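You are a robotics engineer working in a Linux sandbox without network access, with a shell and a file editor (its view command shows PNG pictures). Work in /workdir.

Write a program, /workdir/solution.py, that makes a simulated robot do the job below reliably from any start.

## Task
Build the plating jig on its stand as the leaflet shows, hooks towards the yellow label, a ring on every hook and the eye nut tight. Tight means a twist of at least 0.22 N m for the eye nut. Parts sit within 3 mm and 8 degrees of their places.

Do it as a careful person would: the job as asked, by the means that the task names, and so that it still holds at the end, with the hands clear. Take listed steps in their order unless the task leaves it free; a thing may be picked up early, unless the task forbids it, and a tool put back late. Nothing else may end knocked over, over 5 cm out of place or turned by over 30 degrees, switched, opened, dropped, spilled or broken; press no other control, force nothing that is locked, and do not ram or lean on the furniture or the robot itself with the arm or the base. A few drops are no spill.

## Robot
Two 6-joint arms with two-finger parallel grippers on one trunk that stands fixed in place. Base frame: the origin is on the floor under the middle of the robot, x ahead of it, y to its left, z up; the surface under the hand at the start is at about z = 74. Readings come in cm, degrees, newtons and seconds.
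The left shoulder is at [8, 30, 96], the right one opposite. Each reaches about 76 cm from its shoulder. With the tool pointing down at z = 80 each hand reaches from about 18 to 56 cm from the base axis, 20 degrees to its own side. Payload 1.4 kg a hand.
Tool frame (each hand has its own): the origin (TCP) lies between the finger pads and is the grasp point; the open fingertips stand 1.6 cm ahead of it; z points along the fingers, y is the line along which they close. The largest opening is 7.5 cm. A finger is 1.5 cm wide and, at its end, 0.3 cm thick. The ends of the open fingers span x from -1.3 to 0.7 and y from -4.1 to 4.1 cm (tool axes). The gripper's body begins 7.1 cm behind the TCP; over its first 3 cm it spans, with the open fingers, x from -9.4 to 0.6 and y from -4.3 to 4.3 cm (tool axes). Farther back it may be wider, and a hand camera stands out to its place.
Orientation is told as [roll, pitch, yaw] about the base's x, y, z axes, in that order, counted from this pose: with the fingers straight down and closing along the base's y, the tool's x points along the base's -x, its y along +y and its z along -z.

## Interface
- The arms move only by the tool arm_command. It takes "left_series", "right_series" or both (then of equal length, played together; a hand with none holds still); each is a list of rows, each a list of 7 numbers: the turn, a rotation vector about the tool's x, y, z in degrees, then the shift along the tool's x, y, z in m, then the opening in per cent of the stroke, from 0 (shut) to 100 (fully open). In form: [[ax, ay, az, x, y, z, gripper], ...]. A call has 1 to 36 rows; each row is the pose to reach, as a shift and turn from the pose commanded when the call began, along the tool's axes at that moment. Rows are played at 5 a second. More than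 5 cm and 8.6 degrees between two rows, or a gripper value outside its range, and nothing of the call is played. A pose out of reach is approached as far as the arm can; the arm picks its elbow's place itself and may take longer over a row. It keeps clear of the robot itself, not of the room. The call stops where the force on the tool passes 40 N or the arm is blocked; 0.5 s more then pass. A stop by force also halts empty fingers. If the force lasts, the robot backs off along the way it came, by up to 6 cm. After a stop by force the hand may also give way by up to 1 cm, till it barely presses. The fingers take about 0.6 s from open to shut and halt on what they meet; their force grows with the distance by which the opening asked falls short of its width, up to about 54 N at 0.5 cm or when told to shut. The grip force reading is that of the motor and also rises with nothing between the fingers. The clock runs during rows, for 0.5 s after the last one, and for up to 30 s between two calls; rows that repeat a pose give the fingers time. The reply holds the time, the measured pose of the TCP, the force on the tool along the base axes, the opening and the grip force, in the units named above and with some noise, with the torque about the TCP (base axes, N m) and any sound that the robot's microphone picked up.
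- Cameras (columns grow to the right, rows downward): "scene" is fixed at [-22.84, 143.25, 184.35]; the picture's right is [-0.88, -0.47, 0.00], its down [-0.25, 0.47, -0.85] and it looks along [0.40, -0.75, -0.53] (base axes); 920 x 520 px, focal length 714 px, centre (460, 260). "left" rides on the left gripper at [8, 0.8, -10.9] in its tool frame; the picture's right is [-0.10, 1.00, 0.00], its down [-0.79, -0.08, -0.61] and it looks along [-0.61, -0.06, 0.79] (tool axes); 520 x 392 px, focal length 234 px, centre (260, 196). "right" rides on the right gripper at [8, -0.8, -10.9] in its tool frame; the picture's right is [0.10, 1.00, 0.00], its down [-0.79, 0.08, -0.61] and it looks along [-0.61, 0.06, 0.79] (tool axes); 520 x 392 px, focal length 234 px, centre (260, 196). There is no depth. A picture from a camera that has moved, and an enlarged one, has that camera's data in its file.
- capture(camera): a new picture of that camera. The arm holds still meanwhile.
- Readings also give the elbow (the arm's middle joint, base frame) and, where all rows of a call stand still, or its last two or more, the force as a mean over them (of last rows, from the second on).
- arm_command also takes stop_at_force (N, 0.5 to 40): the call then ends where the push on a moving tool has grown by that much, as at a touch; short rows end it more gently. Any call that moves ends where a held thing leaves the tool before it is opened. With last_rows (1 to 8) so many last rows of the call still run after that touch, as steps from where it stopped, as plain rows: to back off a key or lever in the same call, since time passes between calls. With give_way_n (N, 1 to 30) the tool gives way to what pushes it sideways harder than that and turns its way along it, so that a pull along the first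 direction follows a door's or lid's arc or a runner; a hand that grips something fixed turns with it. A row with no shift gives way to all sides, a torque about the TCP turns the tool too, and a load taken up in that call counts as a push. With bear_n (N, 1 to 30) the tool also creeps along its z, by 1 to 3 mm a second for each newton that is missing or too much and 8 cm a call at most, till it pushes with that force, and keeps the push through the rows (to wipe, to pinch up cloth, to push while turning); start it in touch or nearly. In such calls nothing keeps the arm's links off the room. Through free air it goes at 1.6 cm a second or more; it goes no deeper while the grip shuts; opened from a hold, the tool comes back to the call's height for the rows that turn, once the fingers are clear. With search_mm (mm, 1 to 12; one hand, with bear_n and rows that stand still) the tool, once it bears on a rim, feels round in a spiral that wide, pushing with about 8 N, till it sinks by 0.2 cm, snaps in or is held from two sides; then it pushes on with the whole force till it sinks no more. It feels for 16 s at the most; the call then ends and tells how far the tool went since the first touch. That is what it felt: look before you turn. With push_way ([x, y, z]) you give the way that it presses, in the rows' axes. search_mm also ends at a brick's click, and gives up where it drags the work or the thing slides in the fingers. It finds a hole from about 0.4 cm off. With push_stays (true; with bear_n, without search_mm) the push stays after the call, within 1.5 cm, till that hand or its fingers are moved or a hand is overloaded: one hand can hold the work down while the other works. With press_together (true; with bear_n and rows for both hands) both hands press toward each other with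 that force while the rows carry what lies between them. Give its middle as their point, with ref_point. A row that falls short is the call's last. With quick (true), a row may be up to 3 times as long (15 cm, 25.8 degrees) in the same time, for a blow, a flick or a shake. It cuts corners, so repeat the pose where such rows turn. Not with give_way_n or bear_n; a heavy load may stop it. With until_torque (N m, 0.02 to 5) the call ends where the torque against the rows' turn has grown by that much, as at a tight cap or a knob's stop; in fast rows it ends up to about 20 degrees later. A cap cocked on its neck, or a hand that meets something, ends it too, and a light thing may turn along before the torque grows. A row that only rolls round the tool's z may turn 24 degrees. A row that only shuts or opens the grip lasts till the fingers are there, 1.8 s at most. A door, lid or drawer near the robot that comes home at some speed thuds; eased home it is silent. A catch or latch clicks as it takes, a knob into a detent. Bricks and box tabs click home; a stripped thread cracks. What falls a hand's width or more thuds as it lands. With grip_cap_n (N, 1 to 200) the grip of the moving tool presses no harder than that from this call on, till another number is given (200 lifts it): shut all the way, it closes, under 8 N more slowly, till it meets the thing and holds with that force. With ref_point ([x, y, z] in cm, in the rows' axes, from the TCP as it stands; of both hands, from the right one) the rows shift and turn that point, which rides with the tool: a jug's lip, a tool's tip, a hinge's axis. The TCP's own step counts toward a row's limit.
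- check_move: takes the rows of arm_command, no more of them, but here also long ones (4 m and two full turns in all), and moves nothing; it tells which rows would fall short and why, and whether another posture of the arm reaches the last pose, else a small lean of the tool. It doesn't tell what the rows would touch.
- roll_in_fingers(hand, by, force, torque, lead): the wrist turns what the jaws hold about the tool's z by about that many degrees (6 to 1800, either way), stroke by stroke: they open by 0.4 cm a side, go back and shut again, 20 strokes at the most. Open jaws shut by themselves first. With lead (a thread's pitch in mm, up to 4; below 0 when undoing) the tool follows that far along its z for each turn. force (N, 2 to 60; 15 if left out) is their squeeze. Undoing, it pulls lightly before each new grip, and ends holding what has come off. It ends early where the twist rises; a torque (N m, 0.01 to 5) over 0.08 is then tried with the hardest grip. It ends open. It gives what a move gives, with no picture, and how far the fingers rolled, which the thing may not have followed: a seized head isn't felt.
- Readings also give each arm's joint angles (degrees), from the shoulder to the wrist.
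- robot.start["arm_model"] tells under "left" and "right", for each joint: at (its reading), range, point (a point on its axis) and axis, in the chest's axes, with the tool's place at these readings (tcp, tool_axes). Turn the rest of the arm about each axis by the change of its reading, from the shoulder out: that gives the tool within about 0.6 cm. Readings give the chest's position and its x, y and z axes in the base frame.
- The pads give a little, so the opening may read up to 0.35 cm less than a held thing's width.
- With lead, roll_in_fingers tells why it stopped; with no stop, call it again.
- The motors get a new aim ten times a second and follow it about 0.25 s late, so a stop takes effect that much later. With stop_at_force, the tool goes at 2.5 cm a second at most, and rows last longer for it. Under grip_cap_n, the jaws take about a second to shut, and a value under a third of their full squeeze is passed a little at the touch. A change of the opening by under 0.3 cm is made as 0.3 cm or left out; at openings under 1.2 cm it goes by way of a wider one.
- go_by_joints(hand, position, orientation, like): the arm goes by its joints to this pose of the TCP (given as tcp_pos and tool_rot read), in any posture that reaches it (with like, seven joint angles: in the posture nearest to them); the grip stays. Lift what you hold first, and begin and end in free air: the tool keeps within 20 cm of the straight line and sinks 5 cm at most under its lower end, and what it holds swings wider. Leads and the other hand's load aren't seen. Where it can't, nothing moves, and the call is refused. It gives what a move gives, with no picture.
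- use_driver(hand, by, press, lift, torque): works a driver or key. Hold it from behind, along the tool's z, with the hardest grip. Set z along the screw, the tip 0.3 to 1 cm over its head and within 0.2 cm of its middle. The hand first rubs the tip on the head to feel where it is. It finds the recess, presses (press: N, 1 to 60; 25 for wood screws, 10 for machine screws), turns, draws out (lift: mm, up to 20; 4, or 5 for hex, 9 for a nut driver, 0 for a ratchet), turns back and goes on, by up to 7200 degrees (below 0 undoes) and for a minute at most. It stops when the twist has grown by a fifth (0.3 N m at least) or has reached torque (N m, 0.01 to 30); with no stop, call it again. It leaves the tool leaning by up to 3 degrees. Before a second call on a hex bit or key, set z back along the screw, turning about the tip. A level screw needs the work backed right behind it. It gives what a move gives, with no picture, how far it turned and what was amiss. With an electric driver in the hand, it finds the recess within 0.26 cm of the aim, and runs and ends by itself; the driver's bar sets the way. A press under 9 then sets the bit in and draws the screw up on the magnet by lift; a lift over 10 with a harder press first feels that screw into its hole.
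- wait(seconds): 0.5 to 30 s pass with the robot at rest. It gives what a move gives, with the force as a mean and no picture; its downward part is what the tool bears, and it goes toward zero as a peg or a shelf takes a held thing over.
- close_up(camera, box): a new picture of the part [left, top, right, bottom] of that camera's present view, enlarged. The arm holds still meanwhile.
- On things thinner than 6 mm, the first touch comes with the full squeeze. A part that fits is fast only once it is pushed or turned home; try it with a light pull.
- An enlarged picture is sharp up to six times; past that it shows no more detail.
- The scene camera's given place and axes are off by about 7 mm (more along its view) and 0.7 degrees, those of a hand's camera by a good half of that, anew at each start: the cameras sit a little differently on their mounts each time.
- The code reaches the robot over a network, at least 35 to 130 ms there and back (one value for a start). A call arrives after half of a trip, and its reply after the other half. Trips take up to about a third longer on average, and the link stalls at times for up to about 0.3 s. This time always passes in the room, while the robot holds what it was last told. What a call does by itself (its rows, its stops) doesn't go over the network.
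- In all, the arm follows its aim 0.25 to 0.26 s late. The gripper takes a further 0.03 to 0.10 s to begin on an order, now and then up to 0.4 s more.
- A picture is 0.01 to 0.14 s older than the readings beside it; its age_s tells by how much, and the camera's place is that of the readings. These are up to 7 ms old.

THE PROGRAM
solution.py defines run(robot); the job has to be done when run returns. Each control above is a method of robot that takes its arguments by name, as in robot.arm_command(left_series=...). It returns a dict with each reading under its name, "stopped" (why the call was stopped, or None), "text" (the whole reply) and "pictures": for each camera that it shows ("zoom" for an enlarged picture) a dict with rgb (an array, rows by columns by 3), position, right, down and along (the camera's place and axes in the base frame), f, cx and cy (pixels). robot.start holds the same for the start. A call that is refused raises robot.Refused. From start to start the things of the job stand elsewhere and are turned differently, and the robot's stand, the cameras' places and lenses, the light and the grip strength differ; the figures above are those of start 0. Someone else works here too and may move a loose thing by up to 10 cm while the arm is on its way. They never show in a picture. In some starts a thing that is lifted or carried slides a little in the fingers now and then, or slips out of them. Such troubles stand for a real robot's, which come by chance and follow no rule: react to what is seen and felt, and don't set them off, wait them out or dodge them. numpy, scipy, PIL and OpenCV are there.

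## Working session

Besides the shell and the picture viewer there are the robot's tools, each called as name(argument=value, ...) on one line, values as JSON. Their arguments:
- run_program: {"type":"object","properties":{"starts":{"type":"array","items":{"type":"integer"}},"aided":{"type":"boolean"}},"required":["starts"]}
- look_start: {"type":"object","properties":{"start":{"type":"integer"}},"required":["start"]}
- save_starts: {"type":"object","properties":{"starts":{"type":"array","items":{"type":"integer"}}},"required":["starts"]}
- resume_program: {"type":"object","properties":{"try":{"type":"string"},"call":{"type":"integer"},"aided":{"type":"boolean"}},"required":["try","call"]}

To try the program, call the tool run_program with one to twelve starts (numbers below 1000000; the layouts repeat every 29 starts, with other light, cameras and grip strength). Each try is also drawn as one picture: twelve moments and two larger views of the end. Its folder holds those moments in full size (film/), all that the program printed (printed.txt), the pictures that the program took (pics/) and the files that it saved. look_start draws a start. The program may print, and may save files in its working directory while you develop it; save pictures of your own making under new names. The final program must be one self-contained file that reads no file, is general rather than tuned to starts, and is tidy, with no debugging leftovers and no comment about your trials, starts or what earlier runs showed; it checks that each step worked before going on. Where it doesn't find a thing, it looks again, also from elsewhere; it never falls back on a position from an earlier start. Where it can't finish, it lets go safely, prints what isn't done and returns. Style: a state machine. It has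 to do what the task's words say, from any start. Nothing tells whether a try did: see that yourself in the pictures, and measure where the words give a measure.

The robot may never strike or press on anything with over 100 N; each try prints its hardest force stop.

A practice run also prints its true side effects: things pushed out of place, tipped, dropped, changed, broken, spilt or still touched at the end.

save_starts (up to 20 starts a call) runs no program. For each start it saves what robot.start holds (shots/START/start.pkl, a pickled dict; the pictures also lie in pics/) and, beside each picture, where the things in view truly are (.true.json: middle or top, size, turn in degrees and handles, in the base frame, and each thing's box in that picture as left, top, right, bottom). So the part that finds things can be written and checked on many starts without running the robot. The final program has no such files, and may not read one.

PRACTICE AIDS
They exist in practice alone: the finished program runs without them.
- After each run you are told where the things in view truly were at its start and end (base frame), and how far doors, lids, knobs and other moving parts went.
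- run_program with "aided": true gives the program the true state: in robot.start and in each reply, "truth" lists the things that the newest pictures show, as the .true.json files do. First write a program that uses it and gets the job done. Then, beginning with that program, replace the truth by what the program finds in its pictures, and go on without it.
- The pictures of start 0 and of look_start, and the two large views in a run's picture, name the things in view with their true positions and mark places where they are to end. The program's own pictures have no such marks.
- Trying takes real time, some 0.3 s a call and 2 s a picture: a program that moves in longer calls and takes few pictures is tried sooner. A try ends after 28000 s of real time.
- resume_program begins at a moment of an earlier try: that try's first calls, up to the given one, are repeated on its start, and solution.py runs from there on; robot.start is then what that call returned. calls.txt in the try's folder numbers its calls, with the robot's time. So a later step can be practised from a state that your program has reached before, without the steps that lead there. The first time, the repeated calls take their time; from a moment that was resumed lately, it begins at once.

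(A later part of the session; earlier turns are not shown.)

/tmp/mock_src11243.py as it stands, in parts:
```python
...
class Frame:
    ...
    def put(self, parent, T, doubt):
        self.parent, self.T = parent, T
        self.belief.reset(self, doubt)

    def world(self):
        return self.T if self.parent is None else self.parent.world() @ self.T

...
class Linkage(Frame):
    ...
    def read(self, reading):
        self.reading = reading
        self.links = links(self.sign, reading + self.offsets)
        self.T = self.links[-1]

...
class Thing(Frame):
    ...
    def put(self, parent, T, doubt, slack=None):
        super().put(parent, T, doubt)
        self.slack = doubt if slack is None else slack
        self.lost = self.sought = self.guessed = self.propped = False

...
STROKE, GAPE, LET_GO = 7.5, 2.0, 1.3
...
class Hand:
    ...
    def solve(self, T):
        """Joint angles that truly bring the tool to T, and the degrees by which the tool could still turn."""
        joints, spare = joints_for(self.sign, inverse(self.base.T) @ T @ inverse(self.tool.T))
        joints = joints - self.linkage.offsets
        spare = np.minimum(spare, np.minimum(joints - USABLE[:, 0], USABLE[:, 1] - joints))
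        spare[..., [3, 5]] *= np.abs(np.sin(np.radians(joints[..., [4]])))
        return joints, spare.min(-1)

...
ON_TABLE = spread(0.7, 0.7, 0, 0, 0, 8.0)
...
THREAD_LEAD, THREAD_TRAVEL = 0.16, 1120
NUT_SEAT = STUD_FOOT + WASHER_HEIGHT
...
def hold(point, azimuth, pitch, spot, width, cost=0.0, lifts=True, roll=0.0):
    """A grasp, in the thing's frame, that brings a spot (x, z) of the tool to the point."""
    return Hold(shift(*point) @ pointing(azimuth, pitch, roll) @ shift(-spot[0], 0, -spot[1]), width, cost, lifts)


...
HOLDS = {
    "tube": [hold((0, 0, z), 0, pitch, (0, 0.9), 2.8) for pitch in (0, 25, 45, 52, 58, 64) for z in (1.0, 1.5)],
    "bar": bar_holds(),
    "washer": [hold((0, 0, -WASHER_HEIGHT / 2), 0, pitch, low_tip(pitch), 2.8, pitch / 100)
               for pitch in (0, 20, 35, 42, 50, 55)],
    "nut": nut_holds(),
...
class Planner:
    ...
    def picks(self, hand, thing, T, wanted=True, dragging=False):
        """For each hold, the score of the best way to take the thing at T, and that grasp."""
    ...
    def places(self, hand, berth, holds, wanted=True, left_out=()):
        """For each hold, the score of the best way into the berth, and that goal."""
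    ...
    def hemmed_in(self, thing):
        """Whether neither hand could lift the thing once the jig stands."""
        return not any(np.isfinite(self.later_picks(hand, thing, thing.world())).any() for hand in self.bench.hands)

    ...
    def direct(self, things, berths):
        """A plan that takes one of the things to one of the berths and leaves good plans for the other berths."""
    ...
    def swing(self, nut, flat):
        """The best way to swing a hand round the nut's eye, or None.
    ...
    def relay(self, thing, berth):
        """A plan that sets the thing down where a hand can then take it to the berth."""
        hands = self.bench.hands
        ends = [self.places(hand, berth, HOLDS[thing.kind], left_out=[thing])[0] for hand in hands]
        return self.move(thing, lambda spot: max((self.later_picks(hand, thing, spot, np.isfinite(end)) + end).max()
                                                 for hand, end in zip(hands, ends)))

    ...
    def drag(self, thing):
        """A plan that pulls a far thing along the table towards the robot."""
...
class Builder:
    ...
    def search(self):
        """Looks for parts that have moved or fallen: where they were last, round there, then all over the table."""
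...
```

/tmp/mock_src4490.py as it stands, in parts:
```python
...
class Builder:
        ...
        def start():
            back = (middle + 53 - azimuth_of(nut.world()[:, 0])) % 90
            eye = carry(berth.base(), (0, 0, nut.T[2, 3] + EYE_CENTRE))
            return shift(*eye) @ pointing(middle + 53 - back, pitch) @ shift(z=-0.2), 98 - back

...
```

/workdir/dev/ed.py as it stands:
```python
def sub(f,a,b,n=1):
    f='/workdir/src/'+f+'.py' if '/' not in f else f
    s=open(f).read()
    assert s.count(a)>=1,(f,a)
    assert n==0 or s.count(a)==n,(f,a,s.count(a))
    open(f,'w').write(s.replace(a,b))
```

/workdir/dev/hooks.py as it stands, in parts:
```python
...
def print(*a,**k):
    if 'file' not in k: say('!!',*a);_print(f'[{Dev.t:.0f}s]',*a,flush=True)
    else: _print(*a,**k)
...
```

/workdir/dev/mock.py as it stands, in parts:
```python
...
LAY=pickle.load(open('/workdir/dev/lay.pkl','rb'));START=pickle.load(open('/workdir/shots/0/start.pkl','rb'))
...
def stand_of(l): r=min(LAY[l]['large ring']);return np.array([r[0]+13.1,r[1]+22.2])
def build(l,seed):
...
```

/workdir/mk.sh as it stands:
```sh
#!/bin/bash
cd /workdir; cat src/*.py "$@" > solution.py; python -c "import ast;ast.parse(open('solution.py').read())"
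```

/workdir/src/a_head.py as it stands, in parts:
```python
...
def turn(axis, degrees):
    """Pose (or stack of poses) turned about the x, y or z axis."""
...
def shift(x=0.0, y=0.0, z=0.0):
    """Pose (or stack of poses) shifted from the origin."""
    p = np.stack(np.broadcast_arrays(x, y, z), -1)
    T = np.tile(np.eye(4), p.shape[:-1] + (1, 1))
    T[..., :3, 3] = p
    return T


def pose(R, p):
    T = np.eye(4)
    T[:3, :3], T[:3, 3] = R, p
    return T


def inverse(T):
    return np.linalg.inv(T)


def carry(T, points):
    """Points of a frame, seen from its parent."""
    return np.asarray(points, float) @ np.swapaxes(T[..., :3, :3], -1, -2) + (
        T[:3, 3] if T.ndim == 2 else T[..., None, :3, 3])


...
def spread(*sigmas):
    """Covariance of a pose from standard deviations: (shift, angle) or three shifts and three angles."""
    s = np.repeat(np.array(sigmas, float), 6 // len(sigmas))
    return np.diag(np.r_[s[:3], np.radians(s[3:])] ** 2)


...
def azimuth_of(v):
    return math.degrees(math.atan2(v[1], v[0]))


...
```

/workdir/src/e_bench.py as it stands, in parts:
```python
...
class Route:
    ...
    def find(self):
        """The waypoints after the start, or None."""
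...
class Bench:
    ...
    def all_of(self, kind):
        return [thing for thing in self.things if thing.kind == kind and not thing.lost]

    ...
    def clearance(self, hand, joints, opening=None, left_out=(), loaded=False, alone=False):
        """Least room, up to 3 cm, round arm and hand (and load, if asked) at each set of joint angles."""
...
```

```bash
cd /workdir; cat dev/mock.py; ./mk.sh; (V=1 N=1 timeout 500 python /tmp/dbg.py 5 > /tmp/l5.txt 2>&1; tail -n 150 /tmp/l5.txt)
```

```text
# offline dry run: ideal arms, no pictures.  usage: [F=failure rate] [V=1] python dev/mock.py layouts...
import sys,glob,pickle,time,os
src=''.join(open(f).read() for f in sorted(glob.glob('/workdir/src/*.py')))
open('/tmp/mock_src%d.py'%os.getpid(),'w').write(src)
exec(compile(src,'/tmp/mock_src%d.py'%os.getpid(),'exec'))
np.set_printoptions(precision=1,suppress=True,linewidth=200)
LAY=pickle.load(open('/workdir/dev/lay.pkl','rb'));START=pickle.load(open('/workdir/shots/0/start.pkl','rb'))
V=int(os.environ.get('V',0));F=float(os.environ.get('F',0));NOISE=float(os.environ.get('N',0))
class R:
    start=START
    class Refused(Exception):pass
class M: t=0;pics=0;b=None;state='';worst={};rng=None
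def play(self,aims,**o):
    aims=np.array(aims);M.t+=len(aims)/5+0.7
    b=M.b.bench;p=M.b.plan
    out=[p.thing] if p is not None and M.state not in('reach','bring') else []
    g=b.giver;near=M.state=='part_hands' or (M.state=='recover')
    c=b.clearance(self,aims,left_out=out,opening=self.width if self.opening==0 else self.opening,alone=near).min()
    if c<M.worst.get(M.state,(0.0,))[0]: M.worst[M.state]=(round(c,2),p and p.thing.kind[:2])
    self.aim=self.joints=self.reading=aims[-1].copy();self.linkage.read(self.joints)
    self.width=self.opening if self.opening>0 else p.hold.width
    tight=M.b.wound>1150
    self.reply={'stopped':None,'text':'',self.side+'_wrist_torque':[0,0,0.5 if tight else 0.1]}
    if self.load is not None and M.rng.random()<F/4: self.width=0;self.check_load()
    return not(o.get('until_torque') and tight)
SOFTNESS[:]=0;Hand.play=play;Hand.learn_lag=lambda *a:None;Hand.anchor=lambda s:None
def look(self,hand,things,*a,**k):
    M.pics+=1
    for t in things:
        if NOISE and t.parent is hand.tool and M.state=='lift': t.T=nudge(NOISE*M.rng.normal(size=6)*([.15,.03,.15,.06,.06,.04] if t.kind in RING_KINDS else [.1,.02,.1,.01,.03,.01]))@t.T
        if F and t.support()=='bar' and M.state=='check_ring' and M.rng.random()<0.1: t.T=t.T@turn('z',10)
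    return [M.rng.random()>=F for t in things]
Bench.look=look;Bench.fit_fingers=lambda *a:None
def scan(self,hand,points,fallen):
    M.pics+=1
    for kind in self.missing():
        if M.rng.random()<0.5:
            t=Thing(self.belief,kind,None,shift(*points.mean(0)),ON_TABLE);t.lost=True
            rests=resting(kind,True);rest=rests[M.rng.integers(len(rests))]
            sp=M.b.planner.free_spots(t,5,rest);t.put(None,sp[-1],ON_TABLE);self.things.append(t)
            if V: print('   found',kind,t.T[:3,3],t.T[:3,2])
Bench.scan=scan
def stand_of(l): r=min(LAY[l]['large ring']);return np.array([r[0]+13.1,r[1]+22.2])
def build(l,seed):
    rng=M.rng=np.random.default_rng(seed)
    b=M.b=Builder(R());be=b.bench;s=stand_of(l)
    for h in be.hands:
        h.lag[:]=0;h.aim=h.joints=h.reading=PARKED.copy();h.linkage.read(h.joints)
        if NOISE: h.base.T=h.base.T@nudge(rng.normal(size=6)*[.4,.4,.4,.008,.008,.008]);h.linkage.offsets=rng.normal(size=6)*[1,.7,1,1.5,1.5,2];h.linkage.read(h.joints)
    def add(kind,x,y,yaw):
        t=Thing(be.belief,kind,None,shift(x,y,TABLE)@turn('z',yaw)@resting(kind)[0],ON_TABLE);be.things.append(t);return t
    add('stand',*s,0);rack=add('rack',*(s+[-6.8,-30]),0)
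    be.things+=[Thing(be.belief,k,rack,T,IN_SLOT) for k,T in RING_SLOTS]
    add('leaflet',*(s+([13.5,-rng.uniform(15,28)] if seed%2 else [12,-17])),0 if seed%2 else -20)
    for x,y,a in LAY[l]['hook bar']:
        T=shift(x,y)@turn('z',a+90)@shift(1.15);add('bar',T[0,3],T[1,3],a+90)
    for x,y,a in LAY[l]['spacer tube']: add('tube',x,y,a)
    spots=[np.array(t[:2])-stand_of(k) for k in range(28) for t in LAY[k]['spacer tube']]+[(-24,-32),(-23,-43),(-20,-20)]*6
    for kind in ['tube']*(3-len(LAY[l]['spacer tube']))+['bar']*(3-len(LAY[l]['hook bar']))+['washer','nut']:
        for _ in range(999):
            p=s+spots[rng.integers(len(spots))] if kind!='bar' else s+[rng.uniform(-25,10),rng.uniform(25,40)]
            pts=np.array([[*p,TABLE+0.7]]) if kind!='bar' else np.array([[p[0],p[1]+d,TABLE+.7] for d in(-12,-6,0,6,12)])
            if p[0]>23 and (kind=='bar' or min(np.hypot(p[0]-6,p[1]-30),np.hypot(p[0]-6,p[1]+30))<67) and min(sh.distance(carry(inverse(T),pts)).min() for sh,T in be.solids())>4:break
        add(kind,*p,rng.uniform(0,360)*(kind!='bar'))
    b.begin();b.survey=b.choose;return b
def traced(name):
    f=getattr(Builder,name)
    def g(self):
        M.state=name;t=time.process_time()
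        try: r=f(self)
        finally: M.cpu[name]=M.cpu.get(name,0)+time.process_time()-t
        if name in('put_aside','give_up','search','rethink','face_nut'): M.seq.append('<'+name+'>')
        if r is not None and r.__name__=='reach':
            p=self.plan;tag={'offer':'=','check_ring':'^'}.get(name,'')+p.hand.side[0].upper()+p.thing.kind[:2]+('' if p.berth.anchor else '~' if p.hold.lifts else '>');M.seq.append(tag)
            if V: print(tag,p.thing.world()[:3,3],(p.thing.world()@p.grasp)[:3,2],p.hold.cost,p.berth.place()[:3,3],'t',round(M.t))
            if len(M.seq)>90: return None
        return r
    g.__name__=name;setattr(Builder,name,g)
for n in 'search choose rethink give_up reach grasp lift pull offer part_hands bring thread slide hang straighten seat set_down put_aside release check check_ring face_nut wind tighten inspect recover finish'.split(): traced(n)
if __name__=='__main__':
  for a in sys.argv[1:]:
    l,_,seed=a.partition(':');l=int(l);M.t=M.pics=0;M.worst={};M.cpu={};M.seq=[]
    b=build(l,int(seed or l));print('---',l,stand_of(l));b.run()
    n=b.bench.all_of('nut')[0];print('nut az-middle',round((azimuth_of(n.T[:,0])+b.wound-1120-b.swing.middle)%180) if b.swing else None,end=' ')
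    print(' '.join(M.seq),'| t',round(M.t),'pics',M.pics,M.worst,{k:round(v) for k,v in M.cpu.items() if v>3},flush=True)
--- 5 [49.5 23.5]
Ltu [58.5 14.6 77. ] [ 0.8  0.2 -0.5] 0.0 [49.5 23.5 78.6] t 0
Ltu~ [57.  22.1 77. ] [ 0.4  0.7 -0.6] 0.0 [59.9 35.7 77. ] t 44
Lba~ [29.3 58.5 74. ] [ 0.  0. -1.] 0.0 [51.9 48.4 74. ] t 74
Lba [43.8 55.4 74. ] [ 0.8 -0.1 -0.6] 0.2 [49.5 23.5 81.6] t 102
Rla [36.4  1.3 77.3] [-0.   0.1 -1. ] 0.1322314049586777 [47.  11.5 80.1] t 145
Lla [40.6  1.3 77.3] [-0.1 -0.7 -0.7] 0.36002066115702475 [47.  35.5 80.1] t 182
Lla [49.   1.3 77.3] [ 0.2 -0.4 -0.9] 0.4947314049586777 [47.  19.5 80.1] t 238
Lla [44.8  1.3 77.3] [ 0.  -0.5 -0.9] 0.29752066115702475 [47.  27.5 80.1] t 282
Ltu [28.2 13.8 77. ] [ 0.2 -0.8 -0.5] 0.0 [49.5 23.5 86.2] t 335
Lba [51.9 48.4 74. ] [ 0.7 -0.1 -0.7] 0.2 [49.5 23.5 89.2] t 386
Rtr [49.  -6.5 76.7] [ 0.   0.6 -0.8] 0.3330578512396694 [47.  11.5 87.6] t 420
Rtr [44.8 -6.5 76.7] [ 0.   0.9 -0.5] 0.3 [47.  19.5 87.6] t 456
=Ltr [36.8 -9.  99.8] [-0.2 -0.7 -0.7] 0.3955578512396694 [47.  35.5 87.6] t 480
Rtr [40.6 -6.5 76.7] [ 0.   0.9 -0.5] 0.3 [47.  19.5 87.6] t 522
Ltr [36.4 -6.5 76.7] [ 0. -0. -1.] 0.5975206611570247 [47.  27.5 87.6] t 556
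Ltu [59.9 35.7 77. ] [ 0.6 -0.5 -0.6] 0.0 [49.5 23.5 93.8] t 612
Not done: 1 x bar, 1 x washer, 1 x nut
Ltu Ltu~ Lba~ Lba Rla Lla Lla Lla Ltu Lba Rtr Rtr =Ltr Rtr Ltr Ltu <rethink> <rethink> <rethink> <give_up> | t 676 pics 149 {'seat': (np.float64(-0.58), 'tr'), 'release': (np.float64(-1.01), 'tr'), 'reach': (np.float64(-0.69), 'tu')} {'choose': 25, 'reach': 5, 'bring': 8}
(2, 1.1, 0.4) (2, 1.0, 0.2) (5, 1.2, 0.8) (2, 1.4, 0.7) (2, 1.0, 0.1) (2, 1.0, 0.2) (2, 1.1, 0.2) (4, 1.1, 0.5) (2, 2.4, 0.2) (2, 2.1, 0.2) (4, 1.5, 0.7) (5, 2.0, 0.9) (3, 1.5, 0.5) (2, 1.5, 0.2) (3, 1.9, 0.6) (3, 1.1, 0.4) (2, 1.2, 0.1) (2, 1.4, 0.2) (4, 1.7, 1.0) (3, 1.5, 0.4) (2, 1.3, 0.2) (3, 1.7, 0.4) (2, 1.0, 0.2) (2, 1.1, 0.2) (2, 1.1, 0.1) (2, 1.0, 0.3) (4, 1.2, 0.9) (3, 1.2, 0.4) (3, 1.4, 0.4)
```

```bash
cd /workdir; cat > /tmp/d5.py <<'E'
import sys;args=sys.argv[1:];sys.argv=['x'];__name__='m'
exec(open('/workdir/dev/mock.py').read())
for a in args:
    l,_,seed=a.partition(':');l=int(l)
    b=build(l,int(seed or l));pl=b.planner
    print('layout',l,stand_of(l),LAY[l]['hook bar'])
    for t in b.bench.all_of('bar'):
        T=t.world();print('bar',T[:3,3],azimuth_of(T[:,0]),'hemmed',pl.hemmed_in(t))
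        for h in b.bench.hands:
            s,g=pl.picks(h,t,T,dragging=True)
            ok=np.flatnonzero(np.isfinite(s))
            print('  ',h.side,len(ok),[(int(k),round(float(s[k]),1)) for k in ok][:10])
            if not len(ok) and h.side=='left':
                tools=T@np.array([x.pose for x in HOLDS['bar']]);q,sp=h.solve(tools);k=np.argsort(-sp)[:6]
                for i in k:
                    cl=b.bench.clearance(h,q[i],HOLDS['bar'][i].width+GAPE,[t],alone=True)
                    print('      ',i,round(sp[i],1),q[i],cl,tools[i][:3,3],HOLDS['bar'][i][1:])
        if pl.hemmed_in(t): 
            p=pl.drag(t);print('  drag',p and (p.hand.side,p.hold[1:],p.berth.rest[:3,3]))
E
N=1 python /tmp/d5.py 5; N=0 python /tmp/d5.py 5
```

```text
layout 5 [49.5 23.5] [[30.4, 58.4, 86.0], [42.7, 55.5, -94.0], [70.6, 48.7, 67.0]]
bar [29.3 58.5 74. ] 176.0 hemmed False
   left 24 [(5, 16.0), (6, 16.0), (7, 16.0), (8, 16.0), (31, 16.2), (32, 16.1), (33, 16.3), (34, 16.3), (35, 15.6), (36, 15.8)]
   right 0 []
bar [43.8 55.4 74. ] -4.0 hemmed False
   left 34 [(0, 16.0), (1, 16.0), (10, 15.9), (11, 16.1), (12, 16.3), (13, 16.3), (14, 15.6), (15, 15.8), (16, 15.8), (17, 15.6)]
   right 0 []
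bar [69.5 49.1 74. ] 157.0 hemmed True
   left 2 [(49, 12.4), (51, 11.0)]
   right 0 []
  drag ('left', (1.04, 3, False, False), array([57.7, 50.9, 74. ]))
layout 5 [49.5 23.5] [[30.4, 58.4, 86.0], [42.7, 55.5, -94.0], [70.6, 48.7, 67.0]]
bar [29.3 58.5 74. ] 176.0 hemmed False
   left 24 [(5, 16.0), (6, 16.0), (7, 16.0), (8, 16.0), (31, 16.2), (32, 16.1), (33, 16.3), (34, 16.3), (35, 15.6), (36, 15.8)]
   right 0 []
bar [43.8 55.4 74. ] -4.0 hemmed False
   left 34 [(0, 16.0), (1, 16.0), (10, 15.9), (11, 16.1), (12, 16.3), (13, 16.3), (14, 15.6), (15, 15.8), (16, 15.8), (17, 15.6)]
   right 0 []
bar [69.5 49.1 74. ] 157.0 hemmed True
   left 2 [(49, 12.4), (51, 11.1)]
   right 0 []
  drag ('left', (1.04, 3, False, False), array([57.7, 50.9, 74. ]))
```

```bash
cd /workdir; cat /tmp/nt.py; cat dev/hooks.py; cat dev/x6.py
```

```text
import sys,glob,os,re;sys.argv=['x'];__name__='m'
src=''.join(open(f).read() for f in sorted(glob.glob('/workdir/src/*.py')))+open('/workdir/dev/hooks.py').read()
exec(compile(src,'s','exec'))
for r in sorted(glob.glob('/workdir/runs/02[012]_*')):
    if 'jig is built' not in open(r+'/log.txt').read(): continue
    f=sorted(glob.glob(r+'/ck*.pkl'))[-1]
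    try: b,_,_=Unp(open(f,'rb')).load()
    except Exception as e: _print(r,e);continue
    n=b.bench.all_of('nut')[0];a=azimuth_of(n.T[:,0])
    _print(r[-12:],'wound %.0f'%b.wound,'final az %.0f'%(a%180),'first az %.0f'%((a+b.wound)%180),'z %.2f'%n.T[2,3],b.swing)


# ================= practice hooks =================
import pickle, time, os, sys, traceback, types
np.set_printoptions(precision=2, suppress=True, linewidth=200)
class OutOfTime(BaseException): pass
import signal
def _alarm(*a): raise OutOfTime()
try: signal.signal(signal.SIGVTALRM,_alarm);signal.setitimer(signal.ITIMER_VIRTUAL,900)
except Exception: pass
class Dev: limit=1500; n=0; calls=0; t=0; pend=None; verbose=True; log=None; stop=None
def six(T): return step_of(T)*[1,1,1,57.296,57.296,57.296]
def say(*a):
    if Dev.log is None: Dev.log=open('log.txt','w')
    print(f'[{Dev.t:.0f}s c{Dev.calls}]',*a,flush=True,file=Dev.log)
_print=print
def print(*a,**k):
    if 'file' not in k: say('!!',*a);_print(f'[{Dev.t:.0f}s]',*a,flush=True)
    else: _print(*a,**k)
class Spy:
    def __init__(s,robot): s.r=robot;s.start=robot.start;s.Refused=robot.Refused
    def __getstate__(s): return {}
    def __getattr__(s,name):
        if name.startswith('__') or name=='r': raise AttributeError(name)
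        f=getattr(s.r,name)
        def call(**kw):
            if Dev.t>Dev.limit or Dev.calls>Dev.limit*1.2 or time.process_time()>900: raise OutOfTime()
            r=f(**kw);Dev.calls+=1;Dev.t=r.get('time',Dev.t)
            if r.get('stopped'): say('STOPPED',r['stopped'])
            for line in r.get('text','').split('\n'):
                if any(w in line.lower() for w in('sound','heard','microphone','out of reach')): say('  >>',line)
            return r
        return call
def flush_picture():
    if Dev.pend is None: return
    view,name,marks=Dev.pend;Dev.pend=None
    im=np.ascontiguousarray(view.rgb[:,:,::-1].astype(np.uint8))
    for px,col in marks:
        for p in px: cv2.rectangle(im,(int(p[0]),int(p[1])),(int(p[0]),int(p[1])+1),col,-1)
    cv2.imwrite(name,np.ascontiguousarray(im[::-1,::-1]),[1,88])
_picture=Hand.picture
def picture(self,box=None):
    flush_picture();v=_picture(self,box);Dev.n+=1;v.n=Dev.n;v.side=self.side;v.call=Dev.calls;Dev.pend=(v,f'o{Dev.n:03d}.jpg',[]);return v
Hand.picture=picture
_fit=Bench.fit
def fit(self,view,thing,*a,**k):
    if self.surveyed and getattr(Dev,'keep',0):
        view.refresh();T=thing.world()
        pickle.dump(dict(call=view.call,n=view.n,kind=thing.kind,camera=view.camera,cast=view.cast,T=T,prior=self.belief.relative(thing,view.frame,T[:3,3])[1],slack=thing.slack,
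            things=[(t.kind,t.world()) for t in self.things if t is not thing and not t.lost],hands=[(h.width,h.frames(h.joints)) for h in self.hands],held=any(h.load is thing for h in self.hands)),open('fits.pkl','ab'))
    r=_fit(self,view,thing,*a,**k);f=thing.last_fit
    if r is not None:
        if Dev.pend and Dev.pend[0] is view:
            view.refresh();Dev.pend[2].append((view.project(outline(view,thing.shape,thing.world(),self.hiders(thing),7)[0]),(255,0,255) if r else (0,0,255)))
    if Dev.verbose and (self.surveyed or (thing.kind not in RING_KINDS and r is not None)): say(f'  p{view.n} {view.side[0]} f{view.focal:.0f} {thing.kind} {"ok" if r else "NO"} q{f.quality:.2f} n{f.count} s{f.surprise:.0f}',f.step*[1,1,1,57.3,57.3,57.3])
    return r
Bench.fit=fit
_steer=Hand.steer
def steer(self,goals,free=True,**o):
    before=self.joints.copy();r=_steer(self,goals,free,**o);T=self.frames(goals[-1])[-1]
    pickle.dump(dict(side=self.side,call=Dev.calls,state=getattr(Dev,'state',''),ran=r,free=free,goals=np.array(goals),before=before,aim=self.aim.copy(),reading=self.reading.copy(),joints=self.joints.copy(),heading=self.heading.copy(),lag=self.lag.copy(),
        load=self.load and (self.load.kind,self.load.T),ft=self.reply[self.side+'_ft_force']+self.reply[self.side+'_wrist_torque']),open('moves.pkl','ab'))
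    say(f'  mv {self.side[0]} {len(goals)} at',self.pose()[:3,3],'miss',self.miss(T),f'{apart(self.pose(),T)[1]:.1f} F',self.reply[self.side+'_ft_force'],'w',self.width,self.reply[self.side+'_grasp_force']);return r
Hand.steer=steer
_grip=Hand.grip
def grip(self,*a,**k):
    r=_grip(self,*a,**k);say('  grip',a,r,self.reply[self.side+'_grasp_force']);return r
Hand.grip=grip
def report(bench):
    for t in bench.things:
        if t.kind not in RING_KINDS: say(t.kind,six(t.world()),'LOST'*t.lost)
    for h in bench.hands: say(h.side,h.linkage.offsets,six(h.base.T),'lag',h.lag.T.ravel(),'cast',h.cast)
def checkpoint(b,name):
    m=types.ModuleType(__name__);m.__dict__.update(globals());old=sys.modules.get(__name__);sys.modules[__name__]=m
    for h in b.bench.hands: h.reply={k:v for k,v in h.reply.items() if k!='pictures'}
    pickle.dump((b,Dev.calls,Dev.n),open(name,'wb'))
    if old is not None: sys.modules[__name__]=old
class Unp(pickle.Unpickler):
    def find_class(s,mod,name): return globals()[name] if name in globals() and not mod.startswith(('numpy','scipy','builtins','collections')) else super().find_class(mod,name)
def restore(name,robot):
    b,Dev.calls,Dev.n=Unp(open(name,'rb')).load()
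    for h in b.bench.hands: h.robot=robot
    for t in b.bench.things: t.shape=SHAPES[t.kind]
    return b
def traced(name):
    f=getattr(Builder,name)
    def g(self):
        say(f'== {name}',f'cpu {time.process_time():.0f}');Dev.state=name
        if name in('choose',):
            checkpoint(self,f'ck{Dev.calls:04d}.pkl')
            if not getattr(Dev,'rep',0): Dev.rep=1;report(self.bench)
            if getattr(Dev,'only',None): self.berths=[b for k,b in enumerate(self.berths) if k in Dev.only];Dev.only=None
            if Dev.stop and Dev.stop(self): return None
        try: r=f(self)
        except Trouble: raise
        except Exception: print('BUG',traceback.format_exc());raise
        if r is not None and r.__name__=='reach':
            p=self.plan;say('  plan',p.hand.side,p.thing.kind,p.thing.world()[:3,3],'z',(p.thing.world()@p.grasp)[:3,2],'cost %.2f'%p.hold.cost,'w',p.hold.width,'to',(p.berth.base()@p.berth.rest)[:3,3])
        return r
    g.__name__=name;setattr(Builder,name,g)
for _n in 'survey search choose rethink give_up reach grasp lift pull offer part_hands bring thread slide hang straighten seat set_down put_aside release check check_ring face_nut wind tighten inspect recover finish'.split():
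    if hasattr(Builder,_n): traced(_n)
def go(robot,ck=None,state='survey'):
    try:
        robot=Spy(robot);b=Builder(robot) if ck is None else restore(ck,robot)
        if state!='survey': b.survey=getattr(b,state)
        b.run()
        report(b.bench)
    except OutOfTime: _print('OUT OF TIME')
    finally: flush_picture()
def run(robot):
    Dev.keep=1;Dev.limit=2000
    go(robot)
```

```bash
cd /workdir; python /tmp/nt.py 2>&1 | tail -n 30
```

```text
022_start131 wound 1109 final az 146 first az 174 z 24.68 [np.int64(55), np.float64(-19.122376812499198)]
022_start132 wound 1120 final az 26 first az 66 z 24.86 [np.int64(65), np.float64(-26.301670859442172)]
022_start133 wound 1118 final az 117 first az 155 z 24.71 [np.int64(55), np.float64(-20.83159761925075)]
022_start134 wound 1134 final az 20 first az 74 z 24.80 [np.int64(60), np.float64(-23.91478766975498)]
022_start135 wound 1126 final az 7 first az 53 z 24.72 [np.int64(55), np.float64(-14.854891391931313)]
022_start137 wound 1320 final az 141 first az 21 z 24.72 [np.int64(60), np.float64(-14.022634040249013)]
022_start139 wound 1131 final az 13 first az 64 z 24.62 [np.int64(60), np.float64(-23.962020624947783)]
```

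```bash
cd /workdir; python - <<'E'
import sys;sys.path.insert(0,'/workdir/dev')
from ed import sub
sub('f_plan','''    """Where the nut starts on the thread: best so that it comes tight with its eye edge-on to the shoulder."""
''','''    """Where the nut starts on the thread: so that it comes tight with its eye about edge-on to the shoulder."""
''')
sub('f_plan','''        yaws, facing = np.arange(0, 360, 5), azimuth_of(-carry(inverse(stand.world()), shoulder))
        self.goals, self.slack = self.rest @ turn("z", yaws), spread(0.03, 0.03, 0.2, 0.7, 0.7, 15)
        self.costs = 6 * np.cos(np.radians(yaws - THREAD_TRAVEL + 20 - facing)) ** 2
''','''        best, offsets = azimuth_of(-carry(inverse(stand.world()), shoulder)) + THREAD_TRAVEL + 70, np.arange(-30, 31, 5)
        self.goals = self.rest @ turn("z", best + np.r_[offsets, offsets + 180])
        self.costs, self.slack = np.tile(offsets / 22, 2) ** 2, spread(0.03, 0.03, 0.2, 0.7, 0.7, 15)
''')
sub('f_plan','''        Parts that the jig would hem in are used first, or are moved out before the next bar goes on.
''','''        Parts that the jig would hem in are used first, or are moved out, farthest first, before the next bar goes on.
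''')
sub('f_plan','''        for part in hemmed if kind == "bar" else []:''','''        for part in hemmed[::-1] if kind == "bar" else []:''')
E
cat > /tmp/dn.py <<'E'
import sys;args=sys.argv[1:];sys.argv=['x'];__name__='m'
exec(open('/workdir/dev/mock.py').read())
for l in range(29):
    b=build(l,l+100);pl=b.planner;be=b.bench
    st=be.all_of('stand')[0];nb=b.berths[-1];be.foreseen=[]
    for t,be_ in zip([x for k in range(3) for x in (be.all_of('tube')[k],be.all_of('bar')[k])]+be.all_of('washer'),b.berths): t.put(st,be_.rest,be_.slack)
    nut=be.all_of('nut')[0]
    o=[]
    for h in be.hands:
        s,g=pl.places(h,nb,HOLDS['nut'],left_out=[nut]);o.append(''.join('+' if x>0 else '.' for x in s))
    p=pl.direct([nut],[nb]);r=p or pl.relay(nut,nb)
    res=[]
    for off in (-45,-30,0,30,45):
        nut.put(st,shift(z=NUT_SEAT)@pose(nb.goals[6][:3,:3],(0,0,0))@turn('z',-THREAD_TRAVEL+25+off),ON_TABLE)
        w=pl.swing(nut,True);res.append('-' if w is None else w.hand.side[0])
    w=pl.swing(nut,False)
    print(l,stand_of(l),o,'direct' if p else 'relay' if r else 'NONE',''.join(res),w and (w.hand.side,int(w.pitch),round(w.middle)))
E
N=1 timeout 550 python /tmp/dn.py
```

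```text
0 [59.5  8.5] ['..+++....+++++++', '............+..+'] direct --lll ('left', 60, -22)
1 [54.5 18.5] ['.++++.++++++++++', '................'] direct -llll ('left', 60, -13)
2 [49.5 18.5] ['+++++.++++++++++', '............+..+'] NONE -llll ('left', 55, -15)
3 [54.5  8.5] ['.++++..+++++++++', '....+....+.+++++'] direct -llll ('left', 60, -24)
4 [54.5  8.5] ['.++++..+++++++++', '....+....+++++++'] direct -llll ('left', 60, -24)
5 [49.5 23.5] ['+++++.++++++++++', '................'] direct -llll ('left', 55, -9)
6 [54.5  8.5] ['.++++..+++++++++', '...++....+++++++'] relay -llll ('left', 60, -24)
7 [54.5 13.5] ['.++++..+++++++++', '............+..+'] direct -llll ('left', 55, -19)
8 [54.5 18.5] ['.++++.++++++++++', '...............+'] direct -llll ('left', 55, -13)
9 [49.5  8.5] ['.++++.++++++++++', '...++...++++++++'] direct -llll ('left', 55, -26)
10 [54.5 13.5] ['.++++.++++++++++', '............+.++'] direct -llll ('left', 55, -19)
11 [49.5 13.5] ['+++++.++++++++++', '....+....+++++++'] NONE -llll ('left', 55, -21)
12 [59.5  3.5] ['...++......+++++', '...........++.++'] direct --llr ('left', 85, -16)
13 [54.5  3.5] ['..+++...++++++++', '...++...++++++++'] direct --llr ('left', 60, -29)
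14 [44.5 18.5] ['+++++.++++++++++', '....+....+++++++'] direct -llll ('left', 55, -17)
15 [49.5 23.5] ['+++++.++++++++++', '................'] direct -llll ('left', 55, -9)
16 [59.5  3.5] ['...++......+++++', '....+......++.++'] direct --llr ('left', 65, -26)
17 [49.5 13.5] ['.++++.++++++++++', '....+....+++++++'] direct -llll ('left', 55, -21)
18 [54.5  8.5] ['.++++..+++++++++', '....+....+++++++'] direct -llll ('left', 60, -24)
19 [49.5 18.5] ['+++++.++++++++++', '............+..+'] direct -llll ('left', 55, -15)
20 [59.5 13.5] ['..+++...++++++++', '................'] direct --lll ('left', 60, -17)
21 [54.5 18.5] ['.++++.++++++++++', '................'] direct -llll ('left', 60, -13)
22 [49.5 23.5] ['+++++.++++++++++', '................'] relay -llll ('left', 55, -9)
23 [54.5  8.5] ['.++++..+++++++++', '....+....+++++++'] direct -llll ('left', 60, -24)
24 [59.5  8.5] ['..+++....+.+++++', '............+..+'] direct --lll ('left', 60, -22)
25 [54.5 13.5] ['.++++..+++++++++', '............+..+'] direct -llll ('left', 55, -19)
26 [49.5 23.5] ['+++++.++++++++++', '................'] direct -llll ('left', 55, -9)
27 [54.5 18.5] ['.++++.++++++++++', '................'] direct -llll ('left', 60, -13)
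28 [49.5 43.5] ['+++++.++++++++++', '................'] direct -llll ('left', 55, 17)
```

```bash
cd /workdir; cat > /tmp/dn2.py <<'E'
import sys;args=sys.argv[1:];sys.argv=['x'];__name__='m'
exec(open('/workdir/dev/mock.py').read())
for l in (2,11,0,12,16,20,24,7):
    b=build(l,l+100);pl=b.planner;be=b.bench
    st=be.all_of('stand')[0];nb=b.berths[-1];be.foreseen=[]
    for t,be_ in zip([x for k in range(3) for x in (be.all_of('tube')[k],be.all_of('bar')[k])]+be.all_of('washer'),b.berths): t.put(st,be_.rest,be_.slack)
    nut=be.all_of('nut')[0]
    print(l,nut.world()[:3,3],azimuth_of(nut.world()[:,0]),[''.join('+' if x>0 else '.' for x in pl.picks(h,nut,nut.world())[0]) for h in be.hands],pl.hemmed_in(nut))
    h=be.hands[0];goals=nb.goals;o=[]
    for off in range(-45,61,15):
        nb.goals=(goals[6]@turn('z',off+np.array([0,180])));nb.costs=0
        o.append((off,''.join('+' if x>0 else '.' for x in pl.places(h,nb,HOLDS['nut'],left_out=[nut])[0][:5])))
    print('  ',o);nb.goals=goals
    res=[]
    for off in range(-30,106,15):
        nut.put(st,shift(z=NUT_SEAT)@pose(nb.goals[6][:3,:3],(0,0,0))@turn('z',-THREAD_TRAVEL+25+off),ON_TABLE)
        w=pl.swing(nut,True);res.append((off,'-' if w is None else w.hand.side[0]))
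    print('  ',res)
E
N=1 timeout 550 python /tmp/dn2.py; python - <<'E'
import glob,json,re
for f in sorted(glob.glob('/workdir/runs/022*/log.txt')):
    t=open(f).read();m=re.search(r'\] nut \[(.*?)\]',t);s=re.search(r'\] stand \[(.*?)\]',t);print(f[-20:-8],m and m.group(1),'|',s and s.group(1)[:14])
E
```

```text
2 [28.2 26.4 74. ] 40.924008295061874 ['................', '................'] True
   [(-45, '+++++'), (-30, '+++++'), (-15, '+++++'), (0, '+++++'), (15, '.++++'), (30, '.++++'), (45, '.....'), (60, '.....')]
   [(-30, 'l'), (-15, 'l'), (0, 'l'), (15, 'l'), (30, 'l'), (45, 'l'), (60, 'r'), (75, 'r'), (90, '-'), (105, '-')]
11 [ 25.5 -18.5  74. ] 39.950610886800355 ['................', '................'] True
   [(-45, '.++++'), (-30, '.++++'), (-15, '+++++'), (0, '.++++'), (15, '.++++'), (30, '.++++'), (45, '.....'), (60, '.....')]
   [(-30, 'l'), (-15, 'l'), (0, 'l'), (15, 'l'), (30, 'l'), (45, 'l'), (60, 'r'), (75, 'r'), (90, 'r'), (105, '-')]
0 [41.   8.7 74. ] 147.0664265969745 ['++...+++++......', '+++++++++.......'] False
   [(-45, '...++'), (-30, '..+++'), (-15, '..+++'), (0, '...++'), (15, '...++'), (30, '.....'), (45, '.....'), (60, '.....')]
   [(-30, '-'), (-15, 'l'), (0, 'l'), (15, 'l'), (30, 'l'), (45, 'l'), (60, 'r'), (75, 'r'), (90, '-'), (105, '-')]
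12 [ 35.7 -14.1  74. ] 177.36402851931223 ['++++++..........', '++++++..........'] False
   [(-45, '....+'), (-30, '...++'), (-15, '...++'), (0, '...++'), (15, '.....'), (30, '.....'), (45, '.....'), (60, '.....')]
   [(-30, '-'), (-15, 'l'), (0, 'l'), (15, 'l'), (30, 'l'), (45, 'r'), (60, 'r'), (75, 'r'), (90, '-'), (105, '-')]
16 [43.9 -8.3 74. ] 120.6317721686597 ['.+++.+++++......', '+++++++.........'] False
   [(-45, '...++'), (-30, '...++'), (-15, '...++'), (0, '...++'), (15, '.....'), (30, '.....'), (45, '.....'), (60, '.....')]
   [(-30, '-'), (-15, 'l'), (0, 'l'), (15, 'l'), (30, 'l'), (45, 'r'), (60, 'r'), (75, 'r'), (90, 'r'), (105, '-')]
20 [35.1 -7.4 74. ] 133.46303763682738 ['++++.+++++......', '++++++++........'] False
   [(-45, '..+++'), (-30, '..+++'), (-15, '..+++'), (0, '..+++'), (15, '...++'), (30, '.....'), (45, '.....'), (60, '.....')]
   [(-30, '-'), (-15, 'l'), (0, 'l'), (15, 'l'), (30, 'l'), (45, 'l'), (60, 'r'), (75, '-'), (90, '-'), (105, '-')]
24 [47.6 -3.9 74. ] 53.56434393119651 ['+++++...........', '++++++++++......'] False
   [(-45, '...++'), (-30, '..+++'), (-15, '..+++'), (0, '...++'), (15, '...++'), (30, '.....'), (45, '.....'), (60, '.....')]
   [(-30, '-'), (-15, 'l'), (0, 'l'), (15, 'l'), (30, 'l'), (45, 'l'), (60, 'r'), (75, 'r'), (90, '-'), (105, '-')]
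7 [47.4  0.9 74. ] 104.94428932771193 ['.++++...........', '.++++...........'] True
   [(-45, '.++++'), (-30, '.++++'), (-15, '.++++'), (0, '.++++'), (15, '.++++'), (30, '..+++'), (45, '.....'), (60, '.....')]
   [(-30, 'l'), (-15, 'l'), (0, 'l'), (15, 'l'), (30, 'l'), (45, 'l'), (60, 'r'), (75, 'r'), (90, '-'), (105, '-')]
022_start130 19.86  1.1  74.   -0.01  0.01 -2.38 | 44.45 18.66 73
022_start131  29.58   0.11  73.99  -0.07   0.01 -90.31 | 49.16 22.65 74
022_start132  66.11 -11.92  74.    -0.07  -0.02 170.92 | 59.38  3.83 74
022_start133  25.53   9.96  74.     0.12  -0.09 -66.8  | 49.82 13.86 73
022_start134  51.84  22.44  74.    -0.13  -0.06 171.25 | 55.4   8.7  73
022_start135  25.21 -18.1   74.    -0.    -0.03  -1.81 | 50.01 18.28 73
022_start136  36.97 -27.41  74.    -0.    -0.01 -79.7  | 59.88 13.93 73
022_start137  31.52 -13.16  74.01   0.01   0.01 -66.69 | 54.72 18.75 73
022_start138  58.22  -3.4   73.99  -0.03   0.05 108.89 | 49.55 23.13 74
022_start139  35.57 -10.81  74.    -0.07  -0.03 -88.66 | 54.34  8.8  73
022_start140 46.09 -1.67 73.99 -0.02  0.05 86.96 | 60.23  8.   73
022_start141  41.52  13.03  74.    -0.12  -0.06 172.49 | 55.26 12.45 73
```

```bash
cd /workdir; python - <<'E'
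import sys;sys.path.insert(0,'/workdir/dev')
from ed import sub
sub('f_plan','''        best, offsets = azimuth_of(-carry(inverse(stand.world()), shoulder)) + THREAD_TRAVEL + 70, np.arange(-30, 31, 5)
        self.goals = self.rest @ turn("z", best + np.r_[offsets, offsets + 180])
        self.costs, self.slack = np.tile(offsets / 22, 2) ** 2, spread(0.03, 0.03, 0.2, 0.7, 0.7, 15)
''','''        facing, offsets = azimuth_of(-carry(inverse(stand.world()), shoulder)), np.arange(-25, 26, 5)
        self.goals = self.rest @ turn("z", facing + THREAD_TRAVEL + 80 + np.r_[offsets, offsets + 180])
        self.costs, self.slack = np.tile(offsets / 20, 2) ** 2, spread(0.03, 0.03, 0.2, 0.7, 0.7, 15)
''')
sub('f_plan','''for pitch in (25, 40, 48, 54, 57)]''','''for pitch in (0, 12, 25, 40, 48, 54, 57)]''')
E
python - <<'E'
import glob,re,pickle,numpy as np
L={}
for f in sorted(glob.glob('/workdir/runs/*/log.txt')):
    m=re.search(r'start(\d+)',f)
    if not m: continue
    s=int(m.group(1));t=open(f).read();i=t.find('== choose')
    if i<0: continue
    rows=[]
    for line in t[i:].split('\n')[1:16]:
        k=re.match(r'\[\d+s c\d+\] (stand|leaflet|tube|bar|nut|washer|rack) \[(.*?)\]',line)
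        if k: rows.append((k.group(1),[float(x) for x in k.group(2).split()]))
    if len(rows)==11: L[s%29]=rows
print(sorted(L),len(L))
for l in sorted(L): print(l,[(k[:2],round(v[0]),round(v[1]),round(v[5])) for k,v in sorted(L[l])])
pickle.dump(L,open('/workdir/dev/real.pkl','wb'))
E
```

```text
[0, 1, 2, 3, 4, 5, 6, 7, 8, 9, 10, 11, 12, 13, 14, 15, 16, 17, 18, 19, 20, 21, 22, 23, 24, 25, 28] 27
0 [('ba', 39, 35, -12), ('ba', 51, 41, -170), ('ba', 74, 37, 50), ('le', 77, -15, -8), ('nu', 36, -22, -67), ('ra', 53, -23, -1), ('st', 61, 8, -1), ('tu', 42, -6, 178), ('tu', 48, 22, -132), ('tu', 67, -5, -112), ('wa', 45, 6, -49)]
1 [('ba', 36, 51, 3), ('ba', 45, 59, 179), ('ba', 66, 47, -45), ('le', 63, 4, -11), ('nu', 47, 34, -102), ('ra', 47, -13, 1), ('st', 54, 18, -1), ('tu', 30, 8, 15), ('tu', 31, -4, -173), ('tu', 43, 19, 62), ('wa', 34, -20, 18)]
2 [('ba', 40, 48, -177), ('ba', 51, 41, 2), ('ba', 67, 41, 167), ('le', 62, -13, 10), ('nu', 38, 11, 27), ('ra', 42, -13, -2), ('st', 49, 17, -2), ('tu', 23, -2, 172), ('tu', 34, 29, 87), ('tu', 45, 3, 58), ('wa', 52, -9, -132)]
3 [('ba', 31, 44, 162), ('ba', 46, 50, -2), ('ba', 63, 28, 54), ('le', 68, -17, -2), ('nu', 41, 4, -60), ('ra', 47, -22, -1), ('st', 55, 8, -1), ('tu', 33, -17, -40), ('tu', 39, 13, -3), ('tu', 39, -3, -19), ('wa', 32, 26, 4)]
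4 [('ba', 34, 34, -3), ('ba', 42, 46, -169), ('ba', 62, 27, -161), ('le', 67, -11, -11), ('nu', 40, 2, -89), ('ra', 48, -22, -1), ('st', 55, 8, 1), ('tu', 27, -17, -74), ('tu', 33, 1, 124), ('tu', 34, 16, 120), ('wa', 49, -5, 119)]
5 [('ba', 30, 59, 176), ('ba', 45, 56, -4), ('ba', 71, 49, 157), ('le', 65, 8, -1), ('nu', 36, 26, 1), ('ra', 43, -6, 0), ('st', 50, 24, 0), ('tu', 29, 13, -150), ('tu', 58, 22, -58), ('tu', 60, 15, -54), ('wa', 32, 20, 70)]
6 [('ba', 29, 38, 179), ('ba', 40, 31, -4), ('ba', 67, 36, 116), ('le', 66, -13, -2), ('nu', 32, -11, -177), ('ra', 47, -22, -1), ('st', 55, 8, 0), ('tu', 37, 1, -28), ('tu', 45, 7, 84), ('tu', 49, 26, 21), ('wa', 61, -29, 77)]
7 [('ba', 40, 41, 1), ('ba', 50, 44, 7), ('ba', 60, 44, 172), ('le', 70, -7, -6), ('nu', 42, 24, 33), ('ra', 49, -17, 0), ('st', 55, 13, 0), ('tu', 32, 38, -147), ('tu', 36, 10, -54), ('tu', 52, 27, -160), ('wa', 44, 16, 88)]
8 [('ba', 34, 44, -164), ('ba', 55, 54, 135), ('ba', 65, 35, 79), ('le', 74, -11, -4), ('nu', 42, 10, 57), ('ra', 47, -12, 0), ('st', 54, 18, 0), ('tu', 35, 18, -60), ('tu', 40, 2, -160), ('tu', 55, 8, -36), ('wa', 36, 26, -110)]
9 [('ba', 41, 46, 14), ('ba', 53, 32, -4), ('ba', 70, 37, -8), ('le', 62, -10, -11), ('nu', 37, 10, -55), ('ra', 43, -22, 0), ('st', 50, 8, 0), ('tu', 42, 25, -119), ('tu', 42, 10, -141), ('tu', 46, -5, -117), ('wa', 32, -5, 80)]
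10 [('ba', 34, 43, 146), ('ba', 48, 49, -175), ('ba', 60, 49, -172), ('le', 73, -10, 0), ('nu', 66, -5, -61), ('ra', 48, -16, 1), ('st', 55, 14, 1), ('tu', 43, 2, 81), ('tu', 56, 25, 109), ('tu', 68, 23, 122), ('wa', 33, -22, 33)]
11 [('ba', 29, 41, 161), ('ba', 44, 38, 6), ('ba', 66, 43, 104), ('le', 65, -2, -12), ('nu', 46, -1, 116), ('ra', 43, -16, 0), ('st', 50, 13, 0), ('tu', 27, -5, -159), ('tu', 40, 14, -50), ('tu', 74, 22, -85), ('wa', 33, 6, 80)]
12 [('ba', 40, 35, -21), ('ba', 52, 30, -1), ('ba', 71, 25, 12), ('le', 73, -16, -5), ('nu', 38, -5, -88), ('ra', 53, -26, 0), ('st', 60, 4, 0), ('tu', 35, 11, 78), ('tu', 45, -9, 21), ('tu', 53, -9, 102), ('wa', 47, 7, 7)]
13 [('ba', 37, 37, -180), ('ba', 50, 35, 0), ('ba', 73, 22, -104), ('le', 69, -9, -1), ('nu', 41, 8, -169), ('ra', 48, -26, 0), ('st', 55, 4, 1), ('tu', 31, -17, 145), ('tu', 36, 1, 165), ('tu', 67, 6, -170), ('wa', 34, -33, -74)]
14 [('ba', 26, 27, -18), ('ba', 39, 50, 2), ('ba', 48, 42, -158), ('le', 62, 1, -1), ('nu', 20, 1, -2), ('ra', 38, -11, 1), ('st', 44, 19, 1), ('tu', 36, 31, -78), ('tu', 44, 5, 2), ('tu', 55, 18, -104), ('wa', 31, 6, -10)]
15 [('ba', 27, 47, 175), ('ba', 47, 57, 11), ('ba', 59, 44, -159), ('le', 61, 7, -18), ('nu', 30, 0, -90), ('ra', 42, -8, 0), ('st', 49, 23, 0), ('tu', 22, 25, 50), ('tu', 35, 33, 87), ('tu', 41, 35, 105), ('wa', 29, -8, -1)]
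16 [('ba', 40, 34, -166), ('ba', 53, 30, 1), ('ba', 72, 22, 71), ('le', 73, -16, 3), ('nu', 66, -12, 171), ('ra', 53, -26, 0), ('st', 59, 4, 0), ('tu', 38, 6, -112), ('tu', 38, 13, -97), ('tu', 51, 8, -85), ('wa', 43, 2, 98)]
17 [('ba', 31, 42, 8), ('ba', 42, 41, -165), ('ba', 59, 46, -174), ('le', 67, -10, -1), ('nu', 26, 10, -67), ('ra', 43, -16, 1), ('st', 50, 14, 1), ('tu', 32, 8, -127), ('tu', 34, 18, 136), ('tu', 63, 26, 19), ('wa', 38, 11, -95)]
18 [('ba', 39, 33, 0), ('ba', 51, 42, -176), ('ba', 67, 33, 151), ('le', 69, -14, -5), ('nu', 52, 22, 171), ('ra', 49, -22, 0), ('st', 55, 9, 1), ('tu', 32, 38, -23), ('tu', 39, 1, 63), ('tu', 47, -3, -16), ('wa', 34, -12, 34)]
19 [('ba', 33, 47, -1), ('ba', 48, 44, 168), ('ba', 74, 33, 13), ('le', 61, -8, 6), ('nu', 25, -18, -2), ('ra', 43, -12, 0), ('st', 50, 18, 0), ('tu', 31, -9, 0), ('tu', 34, 29, 3), ('tu', 37, 22, 34), ('wa', 39, 12, -152)]
20 [('ba', 38, 41, 11), ('ba', 60, 29, 91), ('ba', 76, 49, 25), ('le', 69, -8, -11), ('nu', 37, -27, -80), ('ra', 53, -16, 0), ('st', 60, 14, 0), ('tu', 41, 4, -119), ('tu', 46, 3, -99), ('tu', 47, 45, -45), ('wa', 39, 18, 50)]
21 [('ba', 40, 49, 12), ('ba', 50, 51, 1), ('ba', 58, 45, 7), ('le', 74, 3, -2), ('nu', 32, -13, -67), ('ra', 48, -11, 0), ('st', 55, 19, 0), ('tu', 31, 1, -158), ('tu', 41, 17, -126), ('tu', 66, 30, -65), ('wa', 43, 31, 95)]
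22 [('ba', 29, 58, -178), ('ba', 37, 51, -177), ('ba', 55, 51, -127), ('le', 65, -6, 0), ('nu', 58, -3, 109), ('ra', 43, -7, 0), ('st', 50, 23, 0), ('tu', 26, 15, 159), ('tu', 27, -10, 145), ('tu', 33, 33, 52), ('wa', 59, 14, 53)]
23 [('ba', 33, 42, -28), ('ba', 47, 39, -2), ('ba', 76, 33, 72), ('le', 68, -18, 5), ('nu', 36, -11, -89), ('ra', 48, -21, 0), ('st', 54, 9, 0), ('tu', 36, 9, -64), ('tu', 39, 0, 66), ('tu', 60, 19, -11), ('wa', 43, 17, -64)]
24 [('ba', 46, 37, 3), ('ba', 54, 35, 1), ('ba', 80, 39, -8), ('le', 76, -12, 1), ('nu', 46, -2, 87), ('ra', 53, -22, 0), ('st', 60, 8, 0), ('tu', 36, 42, 59), ('tu', 37, 27, -27), ('tu', 45, 8, -43), ('wa', 73, 17, -5)]
25 [('ba', 38, 51, 179), ('ba', 49, 34, -6), ('ba', 67, 27, 78), ('le', 73, -10, -6), ('nu', 42, 13, 172), ('ra', 48, -17, -1), ('st', 55, 12, -1), ('tu', 32, 45, -82), ('tu', 55, -2, 139), ('tu', 56, 38, -171), ('wa', 30, 34, -136)]
28 [('ba', 29, 78, 30), ('ba', 46, 84, 3), ('ba', 56, 85, -1), ('le', 65, 22, 5), ('nu', 28, 43, -67), ('ra', 41, 16, 2), ('st', 55, 45, -8), ('tu', 27, 17, 26), ('tu', 56, 48, 117), ('tu', 62, 42, -154), ('wa', 34, 39, -163)]
```

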